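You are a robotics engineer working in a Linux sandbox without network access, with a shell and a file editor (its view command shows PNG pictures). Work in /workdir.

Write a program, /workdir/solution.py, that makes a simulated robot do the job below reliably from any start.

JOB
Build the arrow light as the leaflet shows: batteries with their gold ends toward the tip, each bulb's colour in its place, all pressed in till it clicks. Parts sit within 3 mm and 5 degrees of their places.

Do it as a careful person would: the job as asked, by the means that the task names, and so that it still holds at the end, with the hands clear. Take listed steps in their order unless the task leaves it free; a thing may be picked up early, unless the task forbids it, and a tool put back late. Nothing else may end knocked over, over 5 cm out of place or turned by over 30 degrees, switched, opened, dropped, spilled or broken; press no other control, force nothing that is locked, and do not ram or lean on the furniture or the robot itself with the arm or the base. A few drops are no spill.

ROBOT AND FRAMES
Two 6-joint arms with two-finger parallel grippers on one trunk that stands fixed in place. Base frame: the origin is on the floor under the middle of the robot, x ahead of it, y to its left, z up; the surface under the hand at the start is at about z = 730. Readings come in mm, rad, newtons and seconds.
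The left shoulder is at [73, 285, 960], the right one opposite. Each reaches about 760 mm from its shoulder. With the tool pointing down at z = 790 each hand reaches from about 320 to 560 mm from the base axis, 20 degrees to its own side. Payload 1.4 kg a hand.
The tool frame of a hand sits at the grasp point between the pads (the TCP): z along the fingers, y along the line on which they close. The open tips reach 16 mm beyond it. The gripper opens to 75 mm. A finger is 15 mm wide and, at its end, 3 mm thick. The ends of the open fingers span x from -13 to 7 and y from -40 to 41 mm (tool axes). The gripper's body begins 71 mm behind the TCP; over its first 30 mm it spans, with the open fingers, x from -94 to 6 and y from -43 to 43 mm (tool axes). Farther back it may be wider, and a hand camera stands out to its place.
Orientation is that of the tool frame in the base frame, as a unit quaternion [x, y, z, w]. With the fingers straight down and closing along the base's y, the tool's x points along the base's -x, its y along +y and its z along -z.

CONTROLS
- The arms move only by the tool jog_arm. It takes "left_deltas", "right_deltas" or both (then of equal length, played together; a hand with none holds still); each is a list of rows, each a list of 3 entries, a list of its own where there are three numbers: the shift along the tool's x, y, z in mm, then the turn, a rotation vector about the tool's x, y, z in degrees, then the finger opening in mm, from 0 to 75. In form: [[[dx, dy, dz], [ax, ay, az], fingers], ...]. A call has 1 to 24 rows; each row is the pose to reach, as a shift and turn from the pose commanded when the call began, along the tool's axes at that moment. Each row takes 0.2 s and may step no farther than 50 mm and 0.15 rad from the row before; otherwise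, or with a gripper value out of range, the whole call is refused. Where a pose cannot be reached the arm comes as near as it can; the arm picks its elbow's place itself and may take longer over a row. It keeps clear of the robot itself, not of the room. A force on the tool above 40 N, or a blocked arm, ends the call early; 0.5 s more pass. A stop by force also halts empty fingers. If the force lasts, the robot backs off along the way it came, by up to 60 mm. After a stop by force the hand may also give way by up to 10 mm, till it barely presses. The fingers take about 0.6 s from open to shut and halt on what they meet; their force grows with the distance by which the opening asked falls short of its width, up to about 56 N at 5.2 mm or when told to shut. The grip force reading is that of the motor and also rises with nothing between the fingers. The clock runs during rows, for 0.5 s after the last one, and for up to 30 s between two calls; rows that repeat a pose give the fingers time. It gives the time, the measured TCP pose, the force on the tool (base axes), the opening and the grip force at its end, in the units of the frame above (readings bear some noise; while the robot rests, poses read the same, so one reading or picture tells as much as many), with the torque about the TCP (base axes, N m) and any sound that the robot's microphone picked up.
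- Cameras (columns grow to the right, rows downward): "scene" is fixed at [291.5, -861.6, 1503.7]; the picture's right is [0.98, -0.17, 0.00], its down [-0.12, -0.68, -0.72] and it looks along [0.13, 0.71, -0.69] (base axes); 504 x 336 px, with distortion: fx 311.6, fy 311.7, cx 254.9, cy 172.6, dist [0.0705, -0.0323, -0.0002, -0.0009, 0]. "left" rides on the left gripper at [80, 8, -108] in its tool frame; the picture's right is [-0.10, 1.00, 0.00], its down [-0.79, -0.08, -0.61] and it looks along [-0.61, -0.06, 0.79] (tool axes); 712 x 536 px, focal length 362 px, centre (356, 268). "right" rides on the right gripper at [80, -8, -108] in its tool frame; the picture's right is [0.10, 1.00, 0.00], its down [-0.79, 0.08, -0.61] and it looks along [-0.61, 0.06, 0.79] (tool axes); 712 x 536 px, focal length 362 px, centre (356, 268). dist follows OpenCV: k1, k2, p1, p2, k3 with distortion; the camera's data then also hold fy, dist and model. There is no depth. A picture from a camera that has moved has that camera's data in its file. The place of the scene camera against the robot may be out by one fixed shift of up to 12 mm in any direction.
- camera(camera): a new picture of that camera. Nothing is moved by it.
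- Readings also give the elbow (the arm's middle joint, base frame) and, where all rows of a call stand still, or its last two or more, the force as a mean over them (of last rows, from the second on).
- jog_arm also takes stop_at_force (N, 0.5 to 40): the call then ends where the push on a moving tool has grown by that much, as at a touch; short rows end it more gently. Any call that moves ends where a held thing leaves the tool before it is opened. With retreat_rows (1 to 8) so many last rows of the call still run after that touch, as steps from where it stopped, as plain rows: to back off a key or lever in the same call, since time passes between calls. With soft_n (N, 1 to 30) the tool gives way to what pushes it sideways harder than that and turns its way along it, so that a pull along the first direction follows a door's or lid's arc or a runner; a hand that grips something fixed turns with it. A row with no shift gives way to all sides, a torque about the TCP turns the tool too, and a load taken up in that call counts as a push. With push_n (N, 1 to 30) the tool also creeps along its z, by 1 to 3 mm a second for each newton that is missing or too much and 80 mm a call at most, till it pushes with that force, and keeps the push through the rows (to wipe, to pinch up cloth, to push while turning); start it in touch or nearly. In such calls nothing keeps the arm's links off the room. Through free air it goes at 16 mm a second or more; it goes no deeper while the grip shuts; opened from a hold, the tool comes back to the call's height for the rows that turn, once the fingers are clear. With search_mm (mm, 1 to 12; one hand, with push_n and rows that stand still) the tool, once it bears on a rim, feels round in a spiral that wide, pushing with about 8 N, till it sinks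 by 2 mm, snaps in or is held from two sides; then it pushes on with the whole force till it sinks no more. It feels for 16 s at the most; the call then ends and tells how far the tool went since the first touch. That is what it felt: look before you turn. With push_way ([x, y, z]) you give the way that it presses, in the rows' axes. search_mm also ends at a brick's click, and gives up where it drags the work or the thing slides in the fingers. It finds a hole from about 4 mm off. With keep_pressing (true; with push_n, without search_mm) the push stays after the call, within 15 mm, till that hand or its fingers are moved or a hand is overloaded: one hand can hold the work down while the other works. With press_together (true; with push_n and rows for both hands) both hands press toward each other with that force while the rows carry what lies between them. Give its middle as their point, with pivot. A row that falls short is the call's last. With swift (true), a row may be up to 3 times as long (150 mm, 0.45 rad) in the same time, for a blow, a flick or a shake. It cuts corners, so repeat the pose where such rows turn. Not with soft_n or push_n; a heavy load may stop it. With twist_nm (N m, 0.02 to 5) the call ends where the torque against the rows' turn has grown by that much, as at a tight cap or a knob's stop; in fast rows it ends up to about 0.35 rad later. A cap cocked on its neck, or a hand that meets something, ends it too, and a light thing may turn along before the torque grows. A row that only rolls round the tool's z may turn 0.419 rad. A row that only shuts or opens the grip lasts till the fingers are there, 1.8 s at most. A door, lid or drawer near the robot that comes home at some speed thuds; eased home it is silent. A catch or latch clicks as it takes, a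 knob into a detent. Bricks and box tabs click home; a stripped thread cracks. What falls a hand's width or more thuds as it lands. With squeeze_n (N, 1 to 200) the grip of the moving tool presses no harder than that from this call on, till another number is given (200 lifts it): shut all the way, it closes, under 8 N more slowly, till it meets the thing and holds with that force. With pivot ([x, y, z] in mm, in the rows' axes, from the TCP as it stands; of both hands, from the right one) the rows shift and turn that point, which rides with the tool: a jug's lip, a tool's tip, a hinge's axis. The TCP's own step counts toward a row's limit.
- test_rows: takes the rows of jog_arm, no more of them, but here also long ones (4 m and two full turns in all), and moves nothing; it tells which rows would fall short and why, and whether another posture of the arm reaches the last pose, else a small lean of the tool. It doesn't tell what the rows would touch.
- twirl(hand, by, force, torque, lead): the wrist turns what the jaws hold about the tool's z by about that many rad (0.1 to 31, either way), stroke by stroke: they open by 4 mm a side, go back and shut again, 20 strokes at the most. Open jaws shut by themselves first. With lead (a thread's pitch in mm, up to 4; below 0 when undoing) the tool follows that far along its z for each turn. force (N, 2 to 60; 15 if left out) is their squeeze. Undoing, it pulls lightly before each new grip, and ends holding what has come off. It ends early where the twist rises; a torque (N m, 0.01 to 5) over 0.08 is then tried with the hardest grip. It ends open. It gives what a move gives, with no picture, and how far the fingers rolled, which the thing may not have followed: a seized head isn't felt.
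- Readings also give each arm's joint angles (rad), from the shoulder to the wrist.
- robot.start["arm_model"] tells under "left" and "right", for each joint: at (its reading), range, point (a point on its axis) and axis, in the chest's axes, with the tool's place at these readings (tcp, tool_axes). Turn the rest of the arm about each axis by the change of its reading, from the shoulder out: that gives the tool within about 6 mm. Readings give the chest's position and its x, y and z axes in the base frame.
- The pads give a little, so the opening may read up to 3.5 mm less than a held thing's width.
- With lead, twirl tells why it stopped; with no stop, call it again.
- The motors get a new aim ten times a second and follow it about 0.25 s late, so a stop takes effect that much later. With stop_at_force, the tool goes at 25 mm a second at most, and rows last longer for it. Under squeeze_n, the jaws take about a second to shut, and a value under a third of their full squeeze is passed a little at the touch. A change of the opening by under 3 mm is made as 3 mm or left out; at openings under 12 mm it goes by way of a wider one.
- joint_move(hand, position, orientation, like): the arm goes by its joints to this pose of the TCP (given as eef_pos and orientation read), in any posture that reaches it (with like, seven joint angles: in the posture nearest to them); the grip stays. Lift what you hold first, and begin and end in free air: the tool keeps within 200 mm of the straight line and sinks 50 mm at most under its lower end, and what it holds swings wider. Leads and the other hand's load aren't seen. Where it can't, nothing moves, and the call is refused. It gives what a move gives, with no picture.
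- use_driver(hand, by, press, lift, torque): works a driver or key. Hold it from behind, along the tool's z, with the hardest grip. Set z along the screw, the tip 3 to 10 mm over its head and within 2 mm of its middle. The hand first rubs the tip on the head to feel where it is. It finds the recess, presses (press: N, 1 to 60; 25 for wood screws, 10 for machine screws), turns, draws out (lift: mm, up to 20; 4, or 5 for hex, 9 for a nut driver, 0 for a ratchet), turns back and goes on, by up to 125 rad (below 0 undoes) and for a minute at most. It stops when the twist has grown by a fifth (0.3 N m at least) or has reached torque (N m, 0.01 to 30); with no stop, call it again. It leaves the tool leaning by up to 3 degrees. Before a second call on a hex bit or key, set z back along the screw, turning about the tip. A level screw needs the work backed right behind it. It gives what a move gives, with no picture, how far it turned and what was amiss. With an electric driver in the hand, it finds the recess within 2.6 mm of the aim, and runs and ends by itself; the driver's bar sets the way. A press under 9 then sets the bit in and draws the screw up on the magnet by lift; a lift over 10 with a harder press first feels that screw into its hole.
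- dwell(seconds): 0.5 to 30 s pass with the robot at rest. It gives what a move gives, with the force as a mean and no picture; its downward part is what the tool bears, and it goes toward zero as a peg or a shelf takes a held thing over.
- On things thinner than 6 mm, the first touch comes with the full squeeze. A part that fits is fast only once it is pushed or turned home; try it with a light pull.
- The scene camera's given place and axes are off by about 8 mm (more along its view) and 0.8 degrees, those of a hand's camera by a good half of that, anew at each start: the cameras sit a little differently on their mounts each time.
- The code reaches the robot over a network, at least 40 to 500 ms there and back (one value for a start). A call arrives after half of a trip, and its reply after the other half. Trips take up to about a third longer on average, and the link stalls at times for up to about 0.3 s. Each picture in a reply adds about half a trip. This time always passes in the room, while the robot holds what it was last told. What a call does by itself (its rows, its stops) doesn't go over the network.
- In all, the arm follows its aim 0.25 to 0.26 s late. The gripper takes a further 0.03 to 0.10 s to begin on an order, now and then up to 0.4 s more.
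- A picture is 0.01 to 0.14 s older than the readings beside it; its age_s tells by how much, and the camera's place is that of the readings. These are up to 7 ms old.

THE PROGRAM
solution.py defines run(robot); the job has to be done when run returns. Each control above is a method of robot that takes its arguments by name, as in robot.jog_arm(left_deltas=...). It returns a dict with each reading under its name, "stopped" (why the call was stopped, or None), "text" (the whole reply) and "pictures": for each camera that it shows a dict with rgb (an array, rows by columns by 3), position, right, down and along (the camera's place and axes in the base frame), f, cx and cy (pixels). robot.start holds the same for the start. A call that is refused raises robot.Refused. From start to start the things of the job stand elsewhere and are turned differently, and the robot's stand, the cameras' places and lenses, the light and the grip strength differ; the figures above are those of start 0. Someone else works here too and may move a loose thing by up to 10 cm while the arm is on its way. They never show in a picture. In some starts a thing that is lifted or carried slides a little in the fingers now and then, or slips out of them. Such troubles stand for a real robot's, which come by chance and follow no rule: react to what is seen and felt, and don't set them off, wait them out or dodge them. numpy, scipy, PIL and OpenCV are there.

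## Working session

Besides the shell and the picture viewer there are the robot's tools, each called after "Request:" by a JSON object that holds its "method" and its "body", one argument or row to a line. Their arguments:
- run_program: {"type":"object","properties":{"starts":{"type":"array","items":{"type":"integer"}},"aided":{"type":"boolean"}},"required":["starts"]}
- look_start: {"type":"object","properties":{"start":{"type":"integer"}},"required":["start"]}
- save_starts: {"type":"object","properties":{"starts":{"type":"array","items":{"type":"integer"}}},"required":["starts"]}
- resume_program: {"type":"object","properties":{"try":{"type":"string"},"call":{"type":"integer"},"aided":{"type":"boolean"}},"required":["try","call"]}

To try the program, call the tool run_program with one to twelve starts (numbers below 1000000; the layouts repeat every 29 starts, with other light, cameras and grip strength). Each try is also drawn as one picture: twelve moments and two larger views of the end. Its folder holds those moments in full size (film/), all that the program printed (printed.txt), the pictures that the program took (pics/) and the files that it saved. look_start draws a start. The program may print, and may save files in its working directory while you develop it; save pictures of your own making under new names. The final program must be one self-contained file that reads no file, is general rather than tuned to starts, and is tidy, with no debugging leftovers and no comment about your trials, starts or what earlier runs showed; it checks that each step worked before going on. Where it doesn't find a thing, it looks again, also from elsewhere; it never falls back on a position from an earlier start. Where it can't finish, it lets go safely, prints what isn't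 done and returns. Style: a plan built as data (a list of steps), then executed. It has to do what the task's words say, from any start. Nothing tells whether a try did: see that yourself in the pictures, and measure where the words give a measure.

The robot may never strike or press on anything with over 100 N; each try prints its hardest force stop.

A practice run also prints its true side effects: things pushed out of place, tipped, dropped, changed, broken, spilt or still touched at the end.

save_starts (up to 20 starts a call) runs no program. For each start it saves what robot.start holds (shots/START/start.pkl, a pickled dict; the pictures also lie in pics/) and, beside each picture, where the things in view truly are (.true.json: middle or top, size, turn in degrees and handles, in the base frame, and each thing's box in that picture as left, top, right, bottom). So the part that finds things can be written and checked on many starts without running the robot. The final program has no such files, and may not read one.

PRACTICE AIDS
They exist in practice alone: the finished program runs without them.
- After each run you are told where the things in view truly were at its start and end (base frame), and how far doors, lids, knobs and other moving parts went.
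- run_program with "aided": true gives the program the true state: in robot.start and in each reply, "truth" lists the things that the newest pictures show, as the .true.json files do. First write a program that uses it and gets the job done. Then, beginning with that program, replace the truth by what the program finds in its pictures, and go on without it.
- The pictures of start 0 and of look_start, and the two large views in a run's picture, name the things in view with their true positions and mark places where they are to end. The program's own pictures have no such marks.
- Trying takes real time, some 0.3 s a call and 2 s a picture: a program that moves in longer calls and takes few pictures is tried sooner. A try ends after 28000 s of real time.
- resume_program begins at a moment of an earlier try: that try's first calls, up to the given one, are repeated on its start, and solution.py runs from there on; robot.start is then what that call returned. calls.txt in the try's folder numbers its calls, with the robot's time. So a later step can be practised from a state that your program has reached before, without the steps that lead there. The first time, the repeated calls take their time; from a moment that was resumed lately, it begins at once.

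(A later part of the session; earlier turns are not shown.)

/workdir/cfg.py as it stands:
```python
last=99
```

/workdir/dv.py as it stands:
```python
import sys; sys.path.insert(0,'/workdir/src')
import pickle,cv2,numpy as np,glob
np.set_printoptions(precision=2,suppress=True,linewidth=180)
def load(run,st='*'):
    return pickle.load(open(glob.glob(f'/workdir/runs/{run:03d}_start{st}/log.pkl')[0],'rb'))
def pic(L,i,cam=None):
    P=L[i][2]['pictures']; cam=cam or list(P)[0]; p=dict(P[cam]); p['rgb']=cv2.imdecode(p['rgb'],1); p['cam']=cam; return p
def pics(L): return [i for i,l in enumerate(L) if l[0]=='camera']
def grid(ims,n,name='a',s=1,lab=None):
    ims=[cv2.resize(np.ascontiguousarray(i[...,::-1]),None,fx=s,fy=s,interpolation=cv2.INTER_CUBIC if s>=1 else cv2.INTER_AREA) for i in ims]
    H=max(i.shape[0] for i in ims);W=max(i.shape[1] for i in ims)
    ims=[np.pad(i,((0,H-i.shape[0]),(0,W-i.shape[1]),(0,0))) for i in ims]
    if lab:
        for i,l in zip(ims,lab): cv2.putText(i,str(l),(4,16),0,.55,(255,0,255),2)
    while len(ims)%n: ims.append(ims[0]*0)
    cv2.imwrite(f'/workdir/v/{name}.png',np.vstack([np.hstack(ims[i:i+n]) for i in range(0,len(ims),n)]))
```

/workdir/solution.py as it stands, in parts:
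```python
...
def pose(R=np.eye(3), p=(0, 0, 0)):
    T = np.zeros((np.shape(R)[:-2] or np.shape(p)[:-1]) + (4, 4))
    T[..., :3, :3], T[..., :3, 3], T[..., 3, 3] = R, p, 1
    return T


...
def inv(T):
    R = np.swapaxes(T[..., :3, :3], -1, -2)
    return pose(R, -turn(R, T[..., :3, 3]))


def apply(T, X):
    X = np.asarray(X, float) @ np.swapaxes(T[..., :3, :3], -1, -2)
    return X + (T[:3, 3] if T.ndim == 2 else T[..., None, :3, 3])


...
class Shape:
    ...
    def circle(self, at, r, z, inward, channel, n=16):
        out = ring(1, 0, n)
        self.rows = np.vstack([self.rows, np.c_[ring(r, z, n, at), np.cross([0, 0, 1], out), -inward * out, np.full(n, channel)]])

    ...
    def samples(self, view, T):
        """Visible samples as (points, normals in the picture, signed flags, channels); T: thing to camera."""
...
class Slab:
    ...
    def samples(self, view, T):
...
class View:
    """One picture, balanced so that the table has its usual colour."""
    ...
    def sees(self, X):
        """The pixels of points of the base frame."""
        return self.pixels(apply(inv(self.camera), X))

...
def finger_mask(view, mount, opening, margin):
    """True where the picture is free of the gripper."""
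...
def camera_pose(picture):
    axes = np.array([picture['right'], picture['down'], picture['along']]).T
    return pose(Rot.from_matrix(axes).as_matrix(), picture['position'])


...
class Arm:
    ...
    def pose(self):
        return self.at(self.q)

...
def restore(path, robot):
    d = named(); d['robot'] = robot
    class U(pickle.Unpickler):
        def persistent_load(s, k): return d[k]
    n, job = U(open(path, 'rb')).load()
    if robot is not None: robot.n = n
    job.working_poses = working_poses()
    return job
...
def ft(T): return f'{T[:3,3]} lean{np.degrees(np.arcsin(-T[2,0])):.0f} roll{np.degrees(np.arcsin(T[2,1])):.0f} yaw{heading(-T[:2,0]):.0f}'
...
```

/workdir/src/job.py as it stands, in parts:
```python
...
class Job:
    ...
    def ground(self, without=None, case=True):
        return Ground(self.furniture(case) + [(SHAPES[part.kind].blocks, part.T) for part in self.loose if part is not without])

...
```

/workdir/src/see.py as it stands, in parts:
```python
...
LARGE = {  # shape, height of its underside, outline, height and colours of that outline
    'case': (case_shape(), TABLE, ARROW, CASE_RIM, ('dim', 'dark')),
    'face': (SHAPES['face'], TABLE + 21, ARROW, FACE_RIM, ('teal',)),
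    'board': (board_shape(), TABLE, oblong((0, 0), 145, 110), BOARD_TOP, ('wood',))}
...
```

View /workdir/runs/027_start7/film.png

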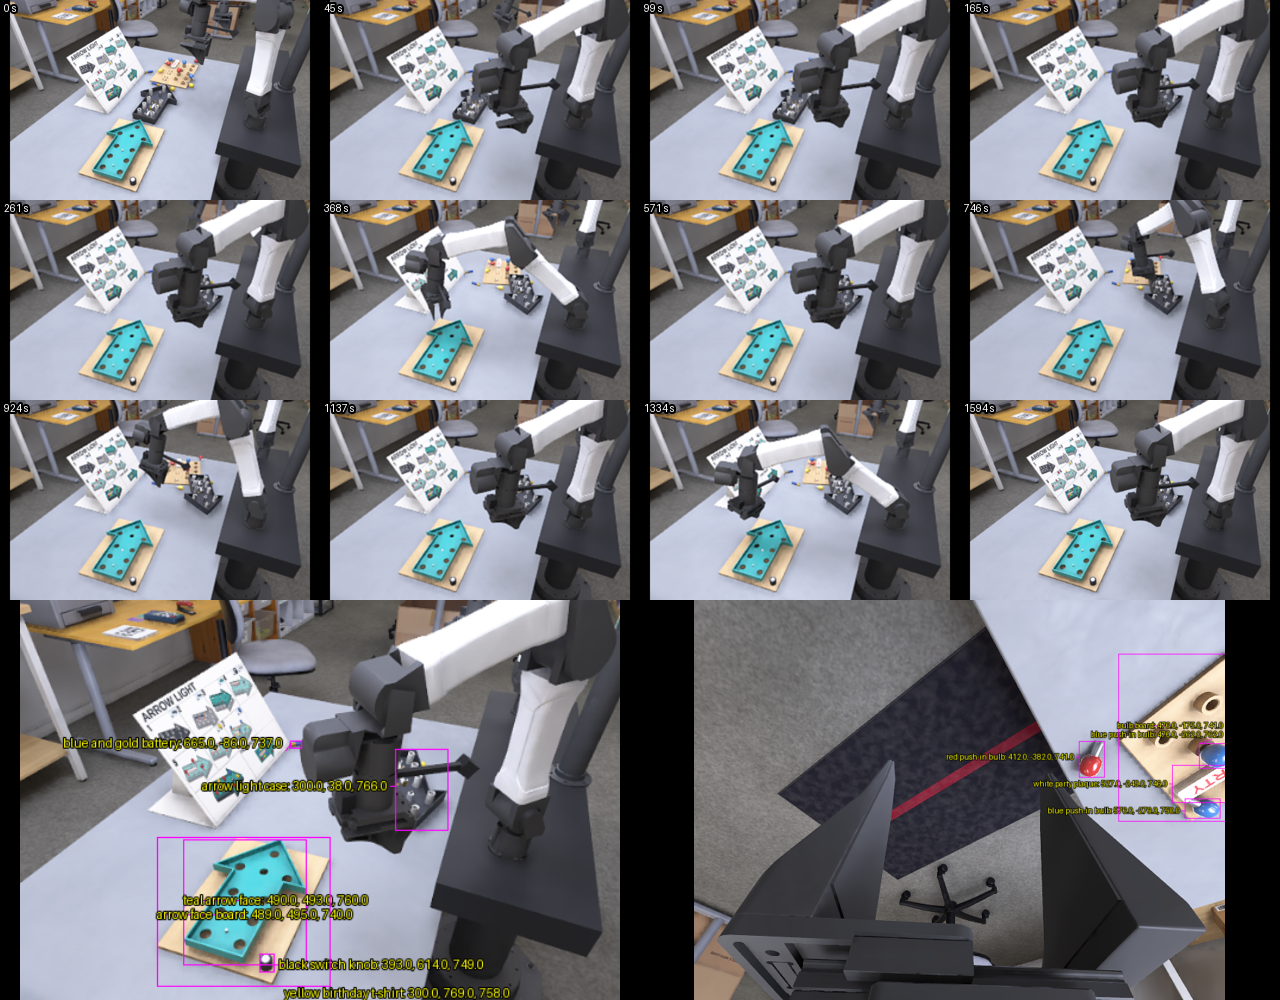

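```bash
cd /workdir && cat > an.py <<'E'
exec(open('solution.py').read())
import sys,glob,json
from dv import grid
def folder(run,st): return glob.glob(f'/workdir/runs/{run:03d}_start{st}')[0]
def logs(run,st): return pickle.load(open(folder(run,st)+'/log.pkl','rb'))
def getview(run,st,d):
    f=glob.glob(folder(run,st)+f'/pics/{d["n"]:03d}_{d["hand"]}.png')[0];p=json.load(open(f[:-3]+'json'));p['rgb']=cv2.imread(f)[...,::-1]
    v=View(p,d['white']);v.hand,v.q,v.camera,v.tool=d['hand'],d['q'],d['camera'],d['tool'];v.mask=finger_mask(v,d['mount'],d['width'],4);v.found=set();v.d=d;return v
def viewat(run,st,n): return getview(run,st,[d for d in logs(run,st)[1] if d['n']==n][0])
def u8(v): return np.clip(v.im,0,255).astype(np.uint8)
def crop(v,X,half=28,size=300,*shapes):
    c=v.sees(X);s=size/2/(half*v.f/apply(inv(v.camera),X)[2]);M=np.array([[s,0,size/2-s*c[0]],[0,s,size/2-s*c[1]]])
    im=cv2.warpAffine(u8(v),M,(size,size),flags=cv2.INTER_CUBIC)
    for shape,T in shapes:
        for p in v.sees(apply(T,shape.samples(v,inv(v.camera)@T)[0])): cv2.circle(im,tuple(np.round(M@[*p,1]).astype(int).tolist()),1,(0,255,0),-1)
    return im
def over(v,*shapes):
    im=u8(v).copy()
    for shape,T in shapes:
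        for p in v.sees(apply(T,shape.samples(v,inv(v.camera)@T)[0])): cv2.circle(im,tuple(np.round(p).astype(int).tolist()),1,(0,255,0),-1)
    return im
def calls(run,st,a,b,h):
    for n,name,k,r in logs(run,st)[0]:
        if a<=n<=b and h+'_eef_pos' in r: print(n,name,len(k.get(h+'_deltas',[])),r['clock'],ft(pose(Rot.from_quat(r[h+'_orientation']).as_matrix(),r[h+'_eef_pos'])),'F',r[h+'_ft_force'],'w',r[h+'_gripper_width'],r['stopped'] or '',r.get('heard') or '')
def state(run,st,i): return restore(folder(run,st)+f'/c{i}.pkl',None)
E
cat > t13.py <<'E'
exec(open('an.py').read())
calls(27,7,52,66,'left')
ims=[]
for s in (0,2,7,10,4,12,25,14):
    p=pickle.load(open(f'shots/{s}/start.pkl','rb'))['pictures']['scene']
    g=np.stack(np.meshgrid(np.arange(1100,-100,-4.),np.arange(1100,-1100,-4.),indexing='ij'),-1);X=np.dstack([g,np.full(g.shape[:2],730.)])
    C=camera_pose(p);Xc=apply(inv(C),X);px=cv2.projectPoints(Xc.reshape(-1,3),np.zeros(3),np.zeros(3),np.array([[p['f'],0,p['cx']],[0,p['f'],p['cy']],[0,0,1]]),np.array(p.get('dist',[0]*5),float))[0].reshape(*g.shape).astype(np.float32)
    im=cv2.remap(np.ascontiguousarray(p['rgb']),px[...,0],px[...,1],cv2.INTER_LINEAR)
    for x in (100,200,300): im[(1100-x)//4,::3]=(255,0,0)
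    for y in (-600,-400,0,400,600): im[::3,(1100-y)//4]=(255,0,0)
    ims.append(im)
grid(ims,3,'a',1,[0,2,7,10,4,12,25,14])
E
OMP_NUM_THREADS=1 python3 t13.py
```

```text
53 jog_arm 7 105.6 [467.4 197.6 788.9] lean-3 roll1 yaw29 F [0.8, 0.4, 1.2] w 27.6  
54 jog_arm 8 107.8 [466.9 196.3 766. ] lean-3 roll1 yaw29 F [1.3, 0.5, 0.9] w 27.6  
55 jog_arm 4 109.4 [466.3 197.3 765.8] lean-3 roll1 yaw29 F [-1.1, 0.2, 4.7] w 18.4  
56 jog_arm 10 112.0 [457.1 198.7 785.2] lean-5 roll3 yaw29 F [0.3, 0.3, -12.1] w 18.4  
57 jog_arm 9 114.4 [450.  199.9 813.6] lean-5 roll3 yaw29 F [1.0, -0.3, -12.1] w 18.6  
58 jog_arm 24 119.8 [422.  138.2 813.6] lean-2 roll-5 yaw-86 F [3.6, -2.1, -11.1] w 18.6  
59 jog_arm 17 123.8 [331.2  53.3 824.5] lean2 roll-3 yaw-158 F [2.1, -1.8, -9.2] w 18.8  
60 jog_arm 7 125.9 [337.7  49.8 798.2] lean1 roll-1 yaw-157 F [1.4, 1.1, -2.1] w 18.8  
61 joint_move 0 126.7 [337.8  49.9 798.1] lean1 roll-1 yaw-157 F [2.3, 1.4, -2.7] w 18.8  
62 jog_arm 7 128.7 [337.7  46.4 781.9] lean1 roll-0 yaw-158 F [-1.1, 3.5, 0.5] w 19.1  
63 jog_arm 11 131.5 [338.9  47.2 779.3] lean1 roll-1 yaw-158 F [-2.0, 2.2, 6.1] w 19.1  
64 jog_arm 4 133.3 [338.8  50.6 775.3] lean1 roll-1 yaw-158 F [0.3, -0.2, 1.0] w 27.1  
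65 jog_arm 8 135.5 [336.2  53.3 808.2] lean1 roll-2 yaw-158 F [0.0, -0.3, -0.8] w 27.1  
66 jog_arm 8 137.7 [280.4  57.4 921. ] lean-15 roll-4 yaw-138 F [0.2, -0.2, -0.8] w 27.1  
```

View /workdir/v/a.png

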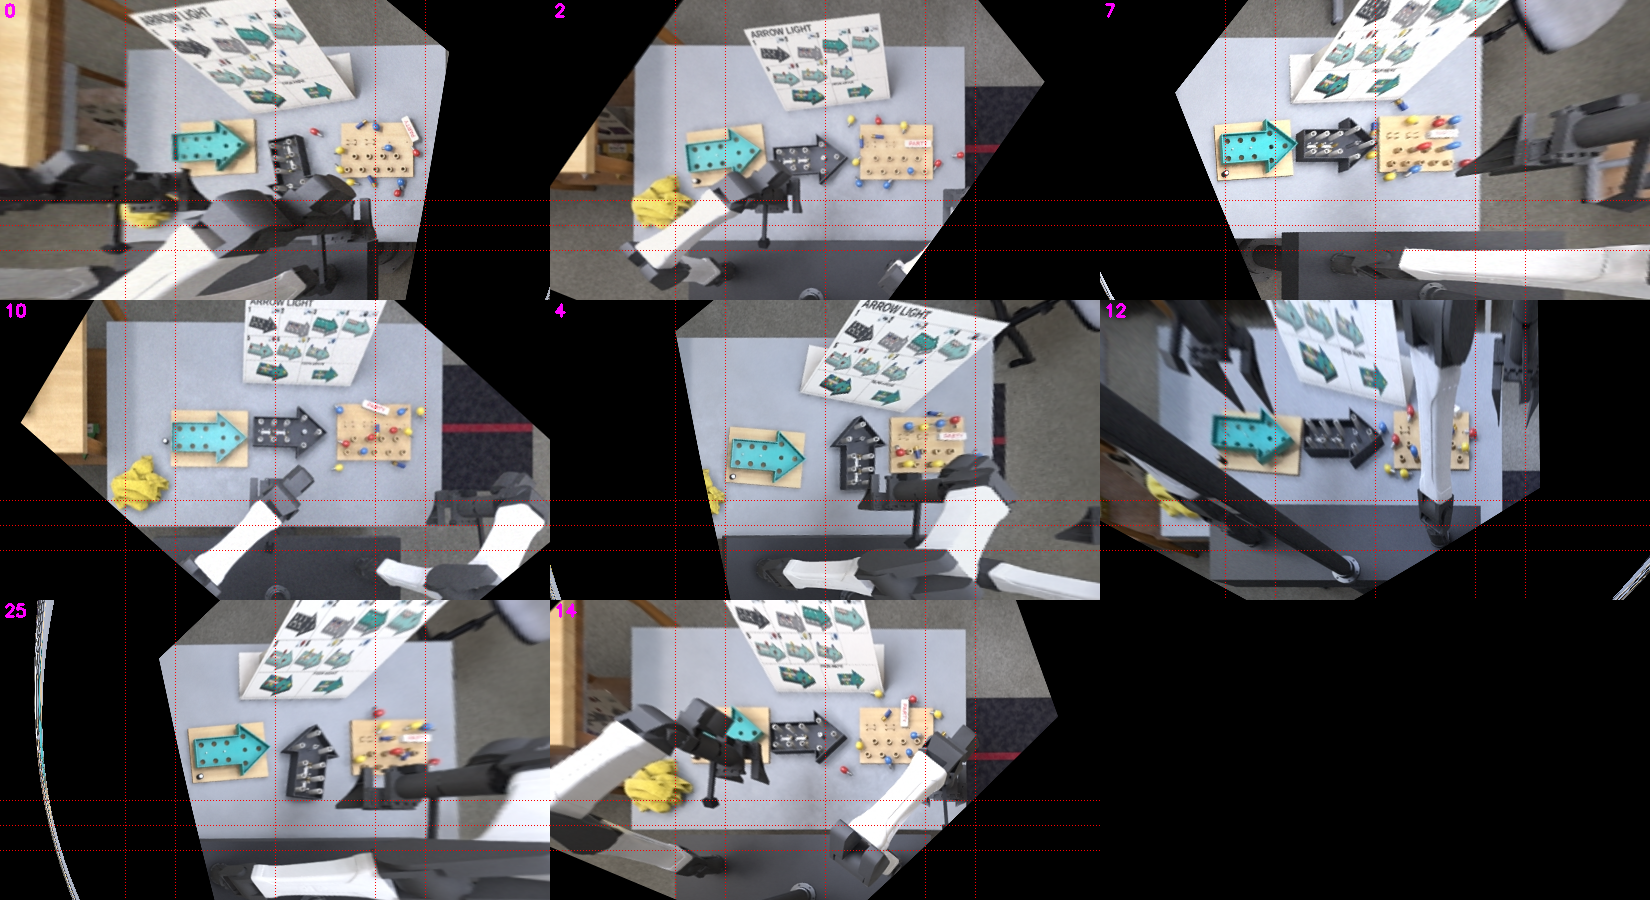

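```bash
cd /workdir && cat > t13.py <<'E'
exec(open('an.py').read())
calls(27,10,54,65,'left');print();calls(27,2,52,68,'left')
E
OMP_NUM_THREADS=1 python3 t13.py; grep -v '^        ' runs/027_start2/trace.txt | cut -c1-220 | head -75
```

```text
54 jog_arm 9 108.3 [528.  -41.4 757.1] lean33 roll0 yaw0 F [-0.8, 0.1, 0.8] w 28.3  
55 jog_arm 4 109.9 [527.7 -39.5 757. ] lean33 roll1 yaw0 F [-0.4, -0.2, 4.5] w 18.8  
56 jog_arm 11 112.7 [519.5 -35.1 767.6] lean30 roll2 yaw-0 F [-0.2, 0.2, -10.1] w 18.8  
57 jog_arm 10 115.3 [507.  -27.2 791.5] lean29 roll3 yaw-1 F [4.2, -3.0, -10.8] w 18.8  
58 jog_arm 24 120.7 [441.6  -1.3 821.8] lean35 roll-5 yaw-108 F [-4.9, 2.0, -11.5] w 18.6  
59 jog_arm 4 122.2 [441.9 -12.1 830.3] lean37 roll-3 yaw-125 F [-2.2, 1.5, -9.5] w 18.6  
60 jog_arm 7 124.2 [446.2 -12.8 803.9] lean37 roll-2 yaw-125 F [1.7, 1.6, -5.1] w 18.2  
61 joint_move 0 125.0 [446.2 -12.7 803.8] lean37 roll-2 yaw-125 F [2.3, 1.8, -4.6] w 18.2  
62 jog_arm 7 127.0 [446.5 -15.6 787.6] lean38 roll-2 yaw-126 F [2.9, 2.3, -3.6] w 18.1  
63 jog_arm 11 129.8 [445.7 -13.2 771.6] lean38 roll-2 yaw-125 F [2.0, 1.9, -3.4] w 18.1  
64 jog_arm 4 131.4 [440.3 -21.6 773.8] lean39 roll-2 yaw-126 F [0.0, 0.5, -0.1] w 26.0  
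65 jog_arm 8 133.6 [435.7 -17.7 801.2] lean40 roll-4 yaw-124 F [-0.6, -0.5, -1.9] w 26.0  

53 jog_arm 7 121.8 [443.3  54.1 790. ] lean4 roll0 yaw-1 F [0.6, 0.3, 1.5] w 27.6  
54 jog_arm 8 124.2 [440.9  53.3 764.3] lean3 roll0 yaw-1 F [-1.4, -0.3, 1.2] w 27.6  
55 jog_arm 4 126.1 [440.9  54.5 763.9] lean3 roll0 yaw-0 F [0.1, -0.7, 4.9] w 18.9  
56 jog_arm 11 129.2 [434.8  58.7 783.9] lean1 roll2 yaw-1 F [0.1, 0.3, -12.8] w 18.9  
57 jog_arm 9 131.8 [428.5  61.6 810.2] lean1 roll2 yaw-1 F [3.8, -3.0, -11.6] w 18.6  
58 jog_arm 13 135.2 [335.2 -13.6 814.1] lean6 roll3 yaw49 F [2.7, -1.5, -10.8] w 18.6  
59 jog_arm 5 137.1 [337.2 -21.4 801.6] lean4 roll1 yaw50 F [-2.5, -1.8, -3.6] w 18.3  
60 joint_move 0 138.1 [337.1 -21.5 801.5] lean4 roll1 yaw50 F [-2.3, -2.0, -4.0] w 18.3  
61 jog_arm 7 140.3 [337.4 -22.1 777.2] lean5 roll1 yaw49 F [-2.0, -2.6, -5.5] w 18.3  
62 jog_arm 8 142.7 [337.8 -22.8 770.6] lean4 roll0 yaw49 F [-0.8, -3.5, -3.3] w 18.3  
63 jog_arm 4 145.0 [337.  -23.2 771.1] lean4 roll0 yaw49 F [-0.2, -0.2, -0.6] w 26.4  
64 jog_arm 8 147.4 [333.4 -20.2 803.3] lean4 roll2 yaw49 F [-0.1, 0.7, -1.2] w 26.4  
65 jog_arm 7 149.6 [378.   45.1 918.1] lean-15 roll-8 yaw44 F [1.9, -1.7, 0.1] w 26.4  
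66 joint_move 0 150.6 [376.3  44.6 918.4] lean-15 roll-8 yaw44 F [1.4, -0.5, -0.6] w 26.4  
68 jog_arm 16 156.1 [232.1 462.8 960.3] lean-2 roll-1 yaw40 F [1.6, 1.4, 0.2] w 26.4  
   0     0 ======== 0 case cpu 1
  40    78 survey {'face': '(497.5,372.6,-83.1)', 'case': '(478.4,39.7,-86.3)', 'board': '(509.8,-295.6,-90.1)'}
  40    78 find_case 
  44    99 look r ['case'] (478.6,39.8,-86.3) err[1.6 0.8 0. ] dyaw-0.3
  44    99 move_case (478.6,39.8,-86.3) -> (370.0,0.0,-36.0)
  52   119 look l ['case'] (478.5,39.8,-86.3) err[1.5 0.8 0. ] dyaw-0.3
  52   119 close_on left case [478.5  39.8 730. ] ax[0.06, -1.0, 0.0] flat=False s0 err[1.5 0.8 0. ] dyaw-0.3 tool [442.5  52.1 761.8] lean5 roll0 yaw0 cost 2.0 hold (-14.5, -33, 30) 19
  56   129 close_on width 18.9 G [-33.9 -12.4  36.2] z[-0.09, 0.0, -1.0] x[-0.06, -1.0, 0.01]
  64   147 find_case 
  67   151 look l ['board', 'case'] (365.8,-3.4,-24.6) err[ 1.8 -0.4  0. ] dyaw-0.6
  67   151 ======== 1 battery at the tail cpu 18
  75   168 look r ['board'] 
  75   168 inspect battery [ 569.7 -220.5  745.4] ax[0.1, 1.0, 0.0] flat=True s28 err[ 0.7 -0.5 -0.6]
  79   178 look r ['board'] 
  79   178 close_on right battery [ 569.3 -223.4  745.4] ax[0.1, 0.99, 0.0] flat=True s28 err[ 0.3 -3.4 -0.6] tool [ 569.3 -223.3  756.6] lean-10 roll0 yaw-106 cost 6.0 hold (0, 0, 0) 14
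  83   187 close_on width 13.0 G [-4.4 -0.  14.8] z[0.98, -0.0, 0.18] x[-0.18, -0.01, 0.98]
  84   187 look r ['board'] 
  84   187 feel w13.0 [-3.5  0.2 15.6] z[0.99, -0.0, 0.11] x[-0.11, -0.01, 0.99] err[ 0.3 -2.  -0.8]
  84   187 set_aside 
  88   198 look r [] 
  88   198 feel w13.0 [-3.4  0.3 15.8] z[1.0, -0.0, 0.09] x[-0.09, -0.01, 1.0] err[-0.7  2.  -2. ]
  92   207 set_aside battery [ 280. -330.  737.] ax[0.17, -0.98, 0.0] flat=False s1000
  95   210 look r ['board'] 
  95   210 inspect battery [ 281.1 -330.1  736.2] ax[0.17, -0.99, -0.0] flat=True s32 err[ 0.1  2.9 -0.8]
  99   223 look r ['board'] 
  99   223 close_on right battery [ 281.1 -333.5  735.1] ax[0.17, -0.99, -0.0] flat=True s32 err[ 0.1 -0.5 -1.9] tool [ 281.1 -333.5  746.3] lean-10 roll0 yaw-80 cost 2.6 hold (0, 0, 0) 14
 103   232 close_on width 13.3 G [-3.5  0.  12.4] z[-0.98, -0.0, -0.18] x[-0.18, 0.0, 0.98]
 104   232 look r [] 
 104   232 feel w13.3 [-4.3  0.3 12.2] z[-0.98, -0.01, -0.19] x[-0.19, 0.0, 0.98] err[-0.5 -0.2 -1.3]
 107   239 look r ['case'] (366.0,-3.2,-24.6) err[ 2.  -0.2  0. ] dyaw-0.6
 107   239 feel w13.3 [-4.   0.3 11.2] z[-0.99, 0.0, -0.16] x[-0.16, -0.0, 0.99] err[ 2.5 -0.3 -1.2]
 107   239 lower [279.3  37.6 768.7] lean-9 roll-6 yaw-26
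 109   244 height_over 5.2 F[0.3 0.3 2. ]
 110   245 height_over -0.1 F[ 0.2 -0.7  1.3]
 110   245 height_over -0.1 F[ 0.2 -0.7  1.3]
 111   247 height_over 0.3 F[-0.2  0.   0.4]
 111   247 lower True h0.3 off[-0.5 -1. ]
 113   251 press_home hard False
 116   254 look r ['case'] (366.6,-3.3,-24.7) err[ 2.6 -0.3  0. ] dyaw-0.7
 116   254 shows True err[ 2.6  0.7 -7. ]
 119   260 height_over 1.4 F[-0.6  0.4  4.4]
 120   262    # heard: snap
 122   266 press_home clicked True
 125   269 look r ['case'] (366.1,-2.7,-24.7) err[2.1 0.3 0. ] dyaw-0.7
 125   269 shows True err[2.1 0.3 0. ]
 125   269 ======== 2 battery in the middle cpu 22
 128   274 look r ['board'] 
 128   274 inspect battery [ 551.5 -157.7  745.3] ax[1.0, 0.04, 0.0] flat=True s34 err[ 1.5 -0.7 -0.7]
 131   281 look r [] 
 131   281 close_on right battery [ 551.3 -156.6  745.3] ax[1.0, 0.05, -0.01] flat=True s34 err[ 1.3  0.4 -0.7] tool [ 547.1 -156.8  757.3] lean10 roll0 yaw3 cost 4.7 hold (0, 0, 0) 14
 135   291 close_on width 13.0 G [ 0.8 -0.  16.6] z[-0.98, 0.0, 0.19] x[0.19, -0.01, 0.98]
 136   291 look r [] 
 136   291 feel w13.0 [ 0.9  0.2 15.3] z[-0.98, 0.01, 0.21] x[0.21, -0.01, 0.98] err[ 1.4 -0.3  1.6]
 139   296 look r ['board', 'case'] (366.3,-3.0,-24.6) err[ 2.3 -0.   0. ] dyaw-0.6
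 139   296 feel w13.0 [ 1.2  0.2 14.7] z[-0.98, -0.0, 0.21] x[0.21, -0.01, 0.98] err[2.3 0.1 0.2]
 139   296 lower [332.2  12.3 771.6] lean12 roll0 yaw-25
 141   301 height_over 4.2 F[0.3 0.  0.9]
 142   303 height_over 2.1 F[-0.7  0.1  2.4]
 142   303 height_over 2.1 F[-0.7  0.1  2.4]
 143   304 height_over 2.5 F[-1.1  0.2  2.1]
 143   304 lower True h2.5 off[0.5 0.2]
 145   308 press_home hard False
 148   312 look r ['case'] (366.4,-3.0,-24.7) err[2.4 0.  0. ] dyaw-0.7
 148   312 shows True err[ 2.1 -0.2 -7. ]
 151   318 height_over 2.1 F[ 0.6 -0.3  5.1]
 152   319 height_over -0.7 F[-0.5  0.2  9.7]
 153   321    # heard: snap
 155   324 press_home clicked True
 158   328 look r ['board', 'case'] (366.6,-3.5,-24.6) err[ 2.6 -0.5  0. ] dyaw-0.6
 158   328 shows True err[ 2.3 -0.7  0. ]
 158   328 ======== 3 face cpu 23
 165   342 look l [] 
 165   342 inspect face [498.9 373.7 750.9] ax[0.12, -0.99, -0.01] flat=False s357 err[ 3.9  1.6 -0.1] dyaw-0.3
 168   348 look l ['board', 'case'] (367.1,-3.6,-24.7) err[ 3.1 -0.6  0. ] dyaw-0.7
 171   352 look l ['board', 'case'] (367.2,-3.7,-24.8) err[ 3.2 -0.7  0. ] dyaw-0.8
```

```bash
cd /workdir && cat > t13.py <<'E'
exec(open('an.py').read())
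j=state(27,10,1);ims=[]
for n,X in ((77,[567,-404.5,745]),(80,[438,-494.5,736])):
    v=viewat(27,10,n);ims.append(crop(v,np.array(X),70,400))
    g=j.ground();c=((np.array(X[:2])-g.CORNER)/1.5).astype(int);im=np.clip((g.layers[0][c[0]-47:c[0]+47,c[1]-47:c[1]+47]-730)*6,0,255).astype(np.uint8)[::-1,::-1];ims.append(cv2.resize(np.dstack([im]*3),(400,400),interpolation=0))
grid(ims,4)
E
OMP_NUM_THREADS=1 python3 t13.py;  grep -v '^        ' runs/027_start0/trace.txt | grep -A400 '== 1 ' | grep -v height_over| cut -c1-220 | head -110
```

```text
  43   108 ======== 1 battery at the tail cpu 19
  47   120 look r ['board'] 
  47   120 inspect battery [ 616.3 -338.   740. ] ax[0.54, -0.81, 0.24] flat=False s37 err[ 5.3  1.  -6. ]
  47   120 FAILED no way to take the battery ['attempt:2076', 'fetch:1944', 'pick_up:1903']
  47   120 recover held False width 75.1
  50   126 look r ['board'] 
  50   126 inspect battery [ 384.7 -377.2  737.5] ax[-0.91, -0.41, -0.07] flat=False s34 err[ 1.7  0.8 -4.5]
  54   137 look r ['board'] 
  54   137 close_on right battery [ 388.2 -376.   740.9] ax[-0.9, -0.42, -0.13] flat=False s34 err[ 5.2  2.  -1.1] tool [ 384.5 -377.7  752.8] lean10 roll0 yaw25 cost 4.0 hold (0, 0, 0) 14
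  58   148 close_on width 13.0 G [-3.2 -0.  12.8] z[1.0, 0.0, -0.04] x[0.04, 0.0, 1.0]
  59   148 look r ['board', 'case'] (419.0,-65.0,-167.4) err[ 1. -0.  0.] dyaw0.6
  59   148 feel w13.0 [-1.3  0.1 11.5] z[1.0, -0.01, 0.01] x[-0.01, 0.0, 1.0] err[3.  1.4 1.3]
  62   155 look r [] 
  62   155 feel w13.0 [-2.4  0.2 11.7] z[1.0, -0.01, -0.01] x[0.01, 0.0, 1.0] err[11.8  9.8  0.5]
  62   155 find_case 
  65   161 look r ['board', 'case'] (419.1,-65.1,-167.5) err[ 1.1 -0.1  0. ] dyaw0.5
  68   166 look r [] 
  68   166 feel w13.0 [-2.7  0.3 12.2] z[1.0, -0.01, -0.01] x[0.01, 0.01, 1.0] err[13.2 11.1  2. ]
  68   166 find_case 
  71   172 look r ['board', 'case'] (419.1,-65.1,-167.5) err[ 1.1 -0.1  0. ] dyaw0.5
  74   178 look r [] 
  74   178 feel w13.0 [-3.   0.3 12.4] z[1.0, -0.01, -0.0] x[0.0, 0.01, 1.0] err[13.3 10.8  2.3]
  74   178 find_case 
  77   184 look r ['board', 'case'] (419.2,-65.1,-167.5) err[ 1.2 -0.1  0. ] dyaw0.5
  80   189 look r [] 
  80   189 feel w13.0 [-3.3  0.3 12.8] z[1.0, -0.01, 0.0] x[-0.0, 0.01, 1.0] err[13.3 10.8  1.2]
  80   189 find_case 
  83   195 look r ['board', 'case'] (419.2,-65.1,-167.5) err[ 1.2 -0.1  0. ] dyaw0.5
  83   195 FAILED the battery cannot go in as it is held ['attempt:2077', 'put_in:2003', 'line_up:1966']
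  83   195 recover held True width 13.0
  84   198 set_aside 
  87   204 look r [] 
  87   204 feel w13.0 [-1.5  0.1 12. ] z[1.0, -0.0, 0.01] x[-0.01, 0.01, 1.0] err[-1.5 -1.3 -3. ]
  91   214 set_aside battery [ 280. -250.  737.] ax[-0.17, 0.98, 0.0] flat=False s1000
  94   218 look r ['board'] 
  94   218 inspect battery [ 277.4 -249.   737.5] ax[-0.17, 0.98, 0.13] flat=False s41 err[ 2.4 -1.   0.5]
  97   223 look r ['board'] 
  97   223 close_on right battery [ 277.  -248.   737.7] ax[-0.17, 0.98, 0.09] flat=False s41 err[ 2.  -0.   0.7] tool [ 276.7 -246.1  747.2] lean0 roll0 yaw-80 cost 4.5 hold (0, 0, 0) 14
 101   233 close_on width 13.3 G [-1.2  0.   8.8] z[1.0, 0.0, -0.09] x[0.09, -0.04, 1.0]
 102   233 look r ['board'] 
 102   233 feel w13.3 [-1.6 -0.2  7.7] z[1.0, -0.01, -0.09] x[0.09, -0.04, 1.0] err[1.4 2.5 3.9]
 105   241 look r ['case'] (422.6,-56.7,-167.3) err[4.6 8.3 0. ] dyaw0.7
 105   241 feel w13.3 [-1.  -0.2  6.6] z[1.0, -0.02, -0.09] x[0.09, -0.04, 0.99] err[3.  8.4 3.4]
 107   245 look r ['case'] (423.6,-58.5,-167.6) err[5.6 6.5 0. ] dyaw0.4
 107   245 feel w13.3 [-1.  -0.   6.9] z[0.99, -0.02, -0.11] x[0.11, -0.04, 0.99] err[4.2 6.  3.2]
 107   245 lower [513.4 -39.6 763.7] lean6 roll8 yaw11
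 109   250 push (9,) {'search_mm': 5}
 110   257    # STOP stopped in row 3 (right hand): it sank and bears again, or is held from two sides; the commanded pose is now the measured one
 111   258 lower True h-0.4 off[-4.4  0.6]
 113   263 press_home hard False
 116   266 look r ['case'] (421.9,-58.1,-167.4) err[3.9 6.9 0. ] dyaw0.6
 116   266 shows True err[ 4.1  7.3 -4. ]
 124   282 press_home clicked False
 124   282 press_home hard True
 127   286 look r ['case'] (421.5,-59.0,-167.5) err[3.5 6.  0. ] dyaw0.5
 127   286 shows True err[ 3.7  6.3 -2. ]
 134   299    # heard: snap
 135   301    # STOP stopped in row 4 (right hand): the held thing left the tool; the commanded pose is now the measured one
 136   303 press_home clicked True
 141   311 look r ['case'] (424.8,-59.1,-167.3) err[6.8 5.9 0. ] dyaw0.7
 141   311 shows True err[7.1 6.4 0. ]
 141   311 ======== 2 battery in the middle cpu 28
 144   317 look r ['board'] 
 144   317 inspect battery [ 612.8 -337.8  744.2] ax[0.59, -0.78, 0.22] flat=False s44 err[ 1.8  1.2 -1.8]
 148   328 look r ['board'] 
 148   328 close_on right battery [ 612.1 -336.5  744. ] ax[0.58, -0.8, 0.15] flat=False s44 err[ 1.1  2.5 -2. ] tool [ 611.  -334.3  756.5] lean-20 roll0 yaw116 cost 3.7 hold (0, 0, 0) 14
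 152   339 close_on width 13.3 G [-3.4  0.  13.6] z[0.98, 0.0, 0.2] x[-0.2, -0.02, 0.98]
 153   339 look r ['board'] 
 153   339 feel w13.3 [-4.3  0.3 15.2] z[0.97, 0.01, 0.24] x[-0.24, -0.02, 0.97] err[ 1.7  3.3 -1.3]
 153   339 set_aside 
 157   351 look r [] 
 157   351 feel w13.3 [-4.3  0.1 15.4] z[0.97, 0.01, 0.23] x[-0.23, -0.02, 0.97] err[-1.9 -2.8 -5. ]
 161   361 set_aside battery [ 280. -250.  737.] ax[-0.17, 0.98, 0.0] flat=False s1000
 164   364 look r ['board'] 
 164   364 inspect battery [ 278.6 -245.7  735.7] ax[-0.17, 0.99, 0.0] flat=True s34 err[ 2.6 -0.7 -1.3]
 167   369 look r [] 
 167   369 close_on right battery [ 277.  -244.3  735.2] ax[-0.17, 0.99, 0.01] flat=True s34 err[ 1.   0.7 -1.8] tool [ 276.7 -242.4  746.2] lean0 roll0 yaw-80 cost 1.8 hold (0, 0, 0) 14
 171   380 close_on width 13.0 G [-2.1  0.   9.6] z[1.0, -0.0, -0.0] x[0.0, 0.01, 1.0]
 172   380 look r ['board'] 
 172   380 feel w13.0 [-2.7 -0.   9. ] z[1.0, -0.0, -0.06] x[0.06, 0.01, 1.0] err[0.9 0.8 1.3]
 175   387 look r ['case'] (422.9,-59.0,-167.3) err[4.9 6.  0. ] dyaw0.7
 175   387 feel w13.0 [-2.5  0.   8. ] z[1.0, -0.01, -0.07] x[0.07, 0.01, 1.0] err[4.2 6.3 1.6]
 175   387 lower [454.5 -51.8 764.8] lean4 roll-1 yaw12
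 177   393 push (9,) {'search_mm': 5}
 179   412 lower True h1.4 off[-0.7  0.6]
 181   417 press_home hard False
 184   420 look r ['case'] (422.8,-59.9,-167.4) err[4.8 5.1 0. ] dyaw0.6
 184   420 shows True err[ 5.5  4.8 -5. ]
 188   430    # heard: snap
 190   434 press_home clicked True
 193   437 look r ['case'] (422.7,-60.1,-167.5) err[4.7 4.9 0. ] dyaw0.5
 193   437 shows True err[ 5.3  5.6 -1. ]
 193   437 ======== 3 face cpu 31
 201   456 look l [] 
 201   456 inspect face [526.5 249.5 750.7] ax[0.04, -1.0, -0.01] flat=False s398 err[ 0.5  1.5 -0.3] dyaw-0.5
 204   464 look l ['case'] (423.0,-62.1,-167.4) err[5.  2.9 0. ] dyaw0.6
 207   468 look l ['case'] (423.4,-62.9,-167.5) err[5.4 2.1 0. ] dyaw0.5
 210   475 look l [] 
 210   475 close_on left face [527.7 252.  748.6] ax[0.05, -1.0, -0.01] flat=False s398 err[ 1.7  3.9 -2.4] dyaw-0.2 tool [473.8 257.2 771.6] lean0 roll-0 yaw93 cost 1.3 hold (-10, -53.5, 13) 3
 214   486 close_on width 2.6 G [  6.9 -53.5  24.6] z[0.0, -0.0, -1.0] x[1.0, 0.0, 0.0]
 215   486 look l [] 
 215   486 feel w2.6 [  8.9 -53.3  25.6] z[0.0, -0.01, -1.0] x[1.0, 0.0, 0.0] err[1.8 3.7 0.2] dyaw0.5
 220   497 look l [] 
 220   497 feel w2.6 [  9.  -53.3  25.5] z[0.0, -0.01, -1.0] x[1.0, 0.0, 0.0] err[3.2 0.4 2.2] dyaw0.5
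 220   497 FAILED the face does not line up ['attempt:2077', 'put_in:2003', 'line_up:1979']
 220   497 recover held True width 2.6
 221   500 set_aside 
 229   522 set_aside face [527.7 252.  748.6] ax[0.05, -1.0, -0.01] flat=False s398
 232   526 look l [] 
 232   526 inspect face [533.5 253.8 751. ] ax[0.05, -1.0, -0.0] flat=False s393 err[ 1.4  3.7 -0. ] dyaw-0.1Traceback (most recent call last):
  File "/workdir/t13.py", line 4, in <module>
    v=viewat(27,10,n);ims.append(crop(v,np.array(X),70,400))
  File "<string>", line 9, in viewat
  File "<string>", line 7, in getview
IndexError: list index out of range
```

View /workdir/v/a.png

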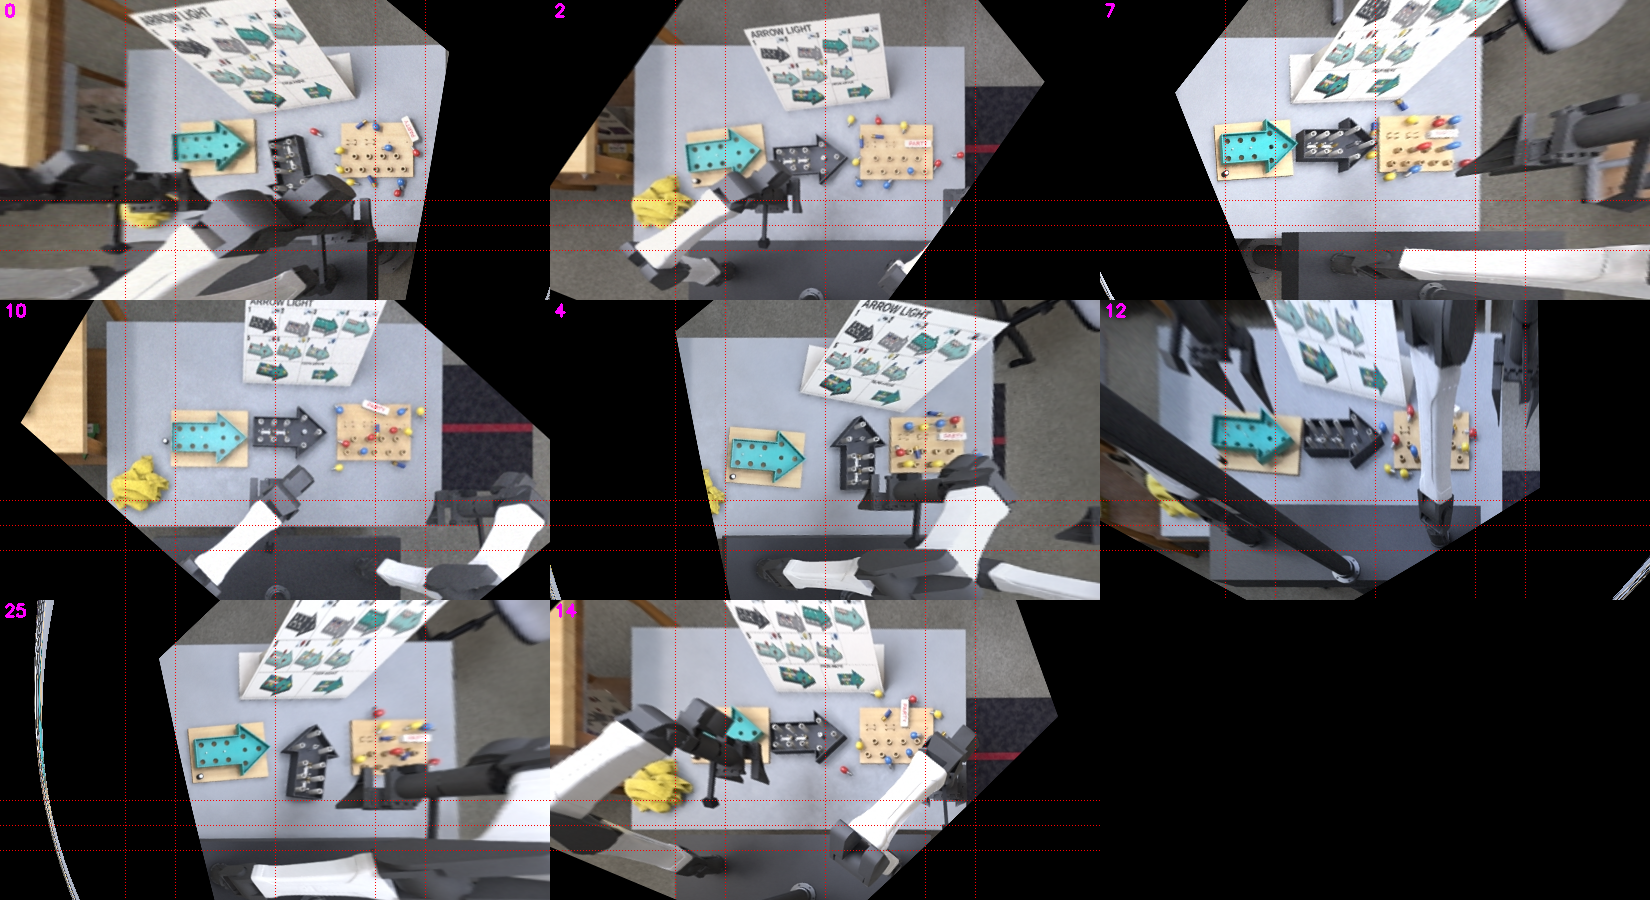

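```bash
cd /workdir && ls runs/027_start10/pics | tr '\n' ' ' | head -c 700; echo; ls runs/027_start0/pics/*.png | wc -l;  ls runs/027_start0/pics/*.png | tail -3; grep -c camera runs/027_start0/calls.txt; grep camera runs/027_start10/calls.txt | head -14 | tr '\n' ';'; du -sh runs/027*
```

```text
000_left.json 000_left.png 000_right.json 000_right.png 000_scene.json 000_scene.png 008_left.json 008_left.png 012_left.json 012_left.png 017_left.json 017_left.png 021_left.json 021_left.png 030_right.json 030_right.png 034_right.json 034_right.png 038_right.json 038_right.png 042_right.json 042_right.png 047_right.json 047_right.png 051_right.json 051_right.png 055_right.json 055_right.png 067_left.json 067_left.png 088_left.json 088_left.png 099_right.json 099_right.png 102_right.json 102_right.png 106_right.json 106_right.png 109_right.json 109_right.png 113_right.json 113_right.png 116_right.json 116_right.png 120_right.json 120_right.png 123_right.json 123_right.png 
423
runs/027_start0/pics/987_right.png
runs/027_start0/pics/994_left.png
runs/027_start0/pics/997_left.png
420
7 8.2 s camera;10 13.2 s camera;14 20.7 s camera;17 24.0 s camera;24 37.6 s camera;27 43.4 s camera;30 49.5 s camera;33 55.6 s camera;37 64.7 s camera;40 69.2 s camera;43 83.8 s camera;52 103.6 s camera;68 137.5 s camera;77 158.1 s camera;241M	runs/027_start0
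16M	runs/027_start10
81M	runs/027_start2
190M	runs/027_start7
```

```bash
cd /workdir && python3 - <<'E'
s=open('an.py').read()
s=s.replace('''f=glob.glob(folder(run,st)+f'/pics/{d["n"]:03d}_{d["hand"]}.png')[0];''','''f=picfile(run,st,d['n']);''')
s=s.replace("def logs(run,st):","import functools\n@functools.cache\ndef logs(run,st):")
s+='''def picfile(run,st,n):
    F=sorted((f for f in glob.glob(folder(run,st)+'/pics/*.png') if '/000_' not in f),key=lambda f:int(f.split('/')[-1].split('_')[0]));N=[l[0] for l in logs(run,st)[0] if l[1]=='camera']
    return F[N.index(n)+max(0,len(F)-len(N))]
'''
open('an.py','w').write(s)
E
cat > t13.py <<'E'
exec(open('an.py').read())
j=state(27,10,1);ims=[]
for n,X in ((77,[567,-404.5,745]),(80,[438,-494.5,736])):
    v=viewat(27,10,n);ims.append(crop(v,np.array(X),70,400))
    g=j.ground();c=((np.array(X[:2])-g.CORNER)/1.5).astype(int);im=np.clip((g.layers[0][c[0]-47:c[0]+47,c[1]-47:c[1]+47]-730)*6,0,255).astype(np.uint8)[::-1,::-1];ims.append(cv2.resize(np.dstack([im]*3),(400,400),interpolation=0))
for n in (62,105,220,116):
    v=viewat(27,0,n);ims.append(cv2.resize(over(v,(LARGE['case'][0],v.d['things']['case'])),(400,301),interpolation=cv2.INTER_AREA))
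grid(ims,4)
E
OMP_NUM_THREADS=1 python3 t13.py
```

```text
(no output)
```

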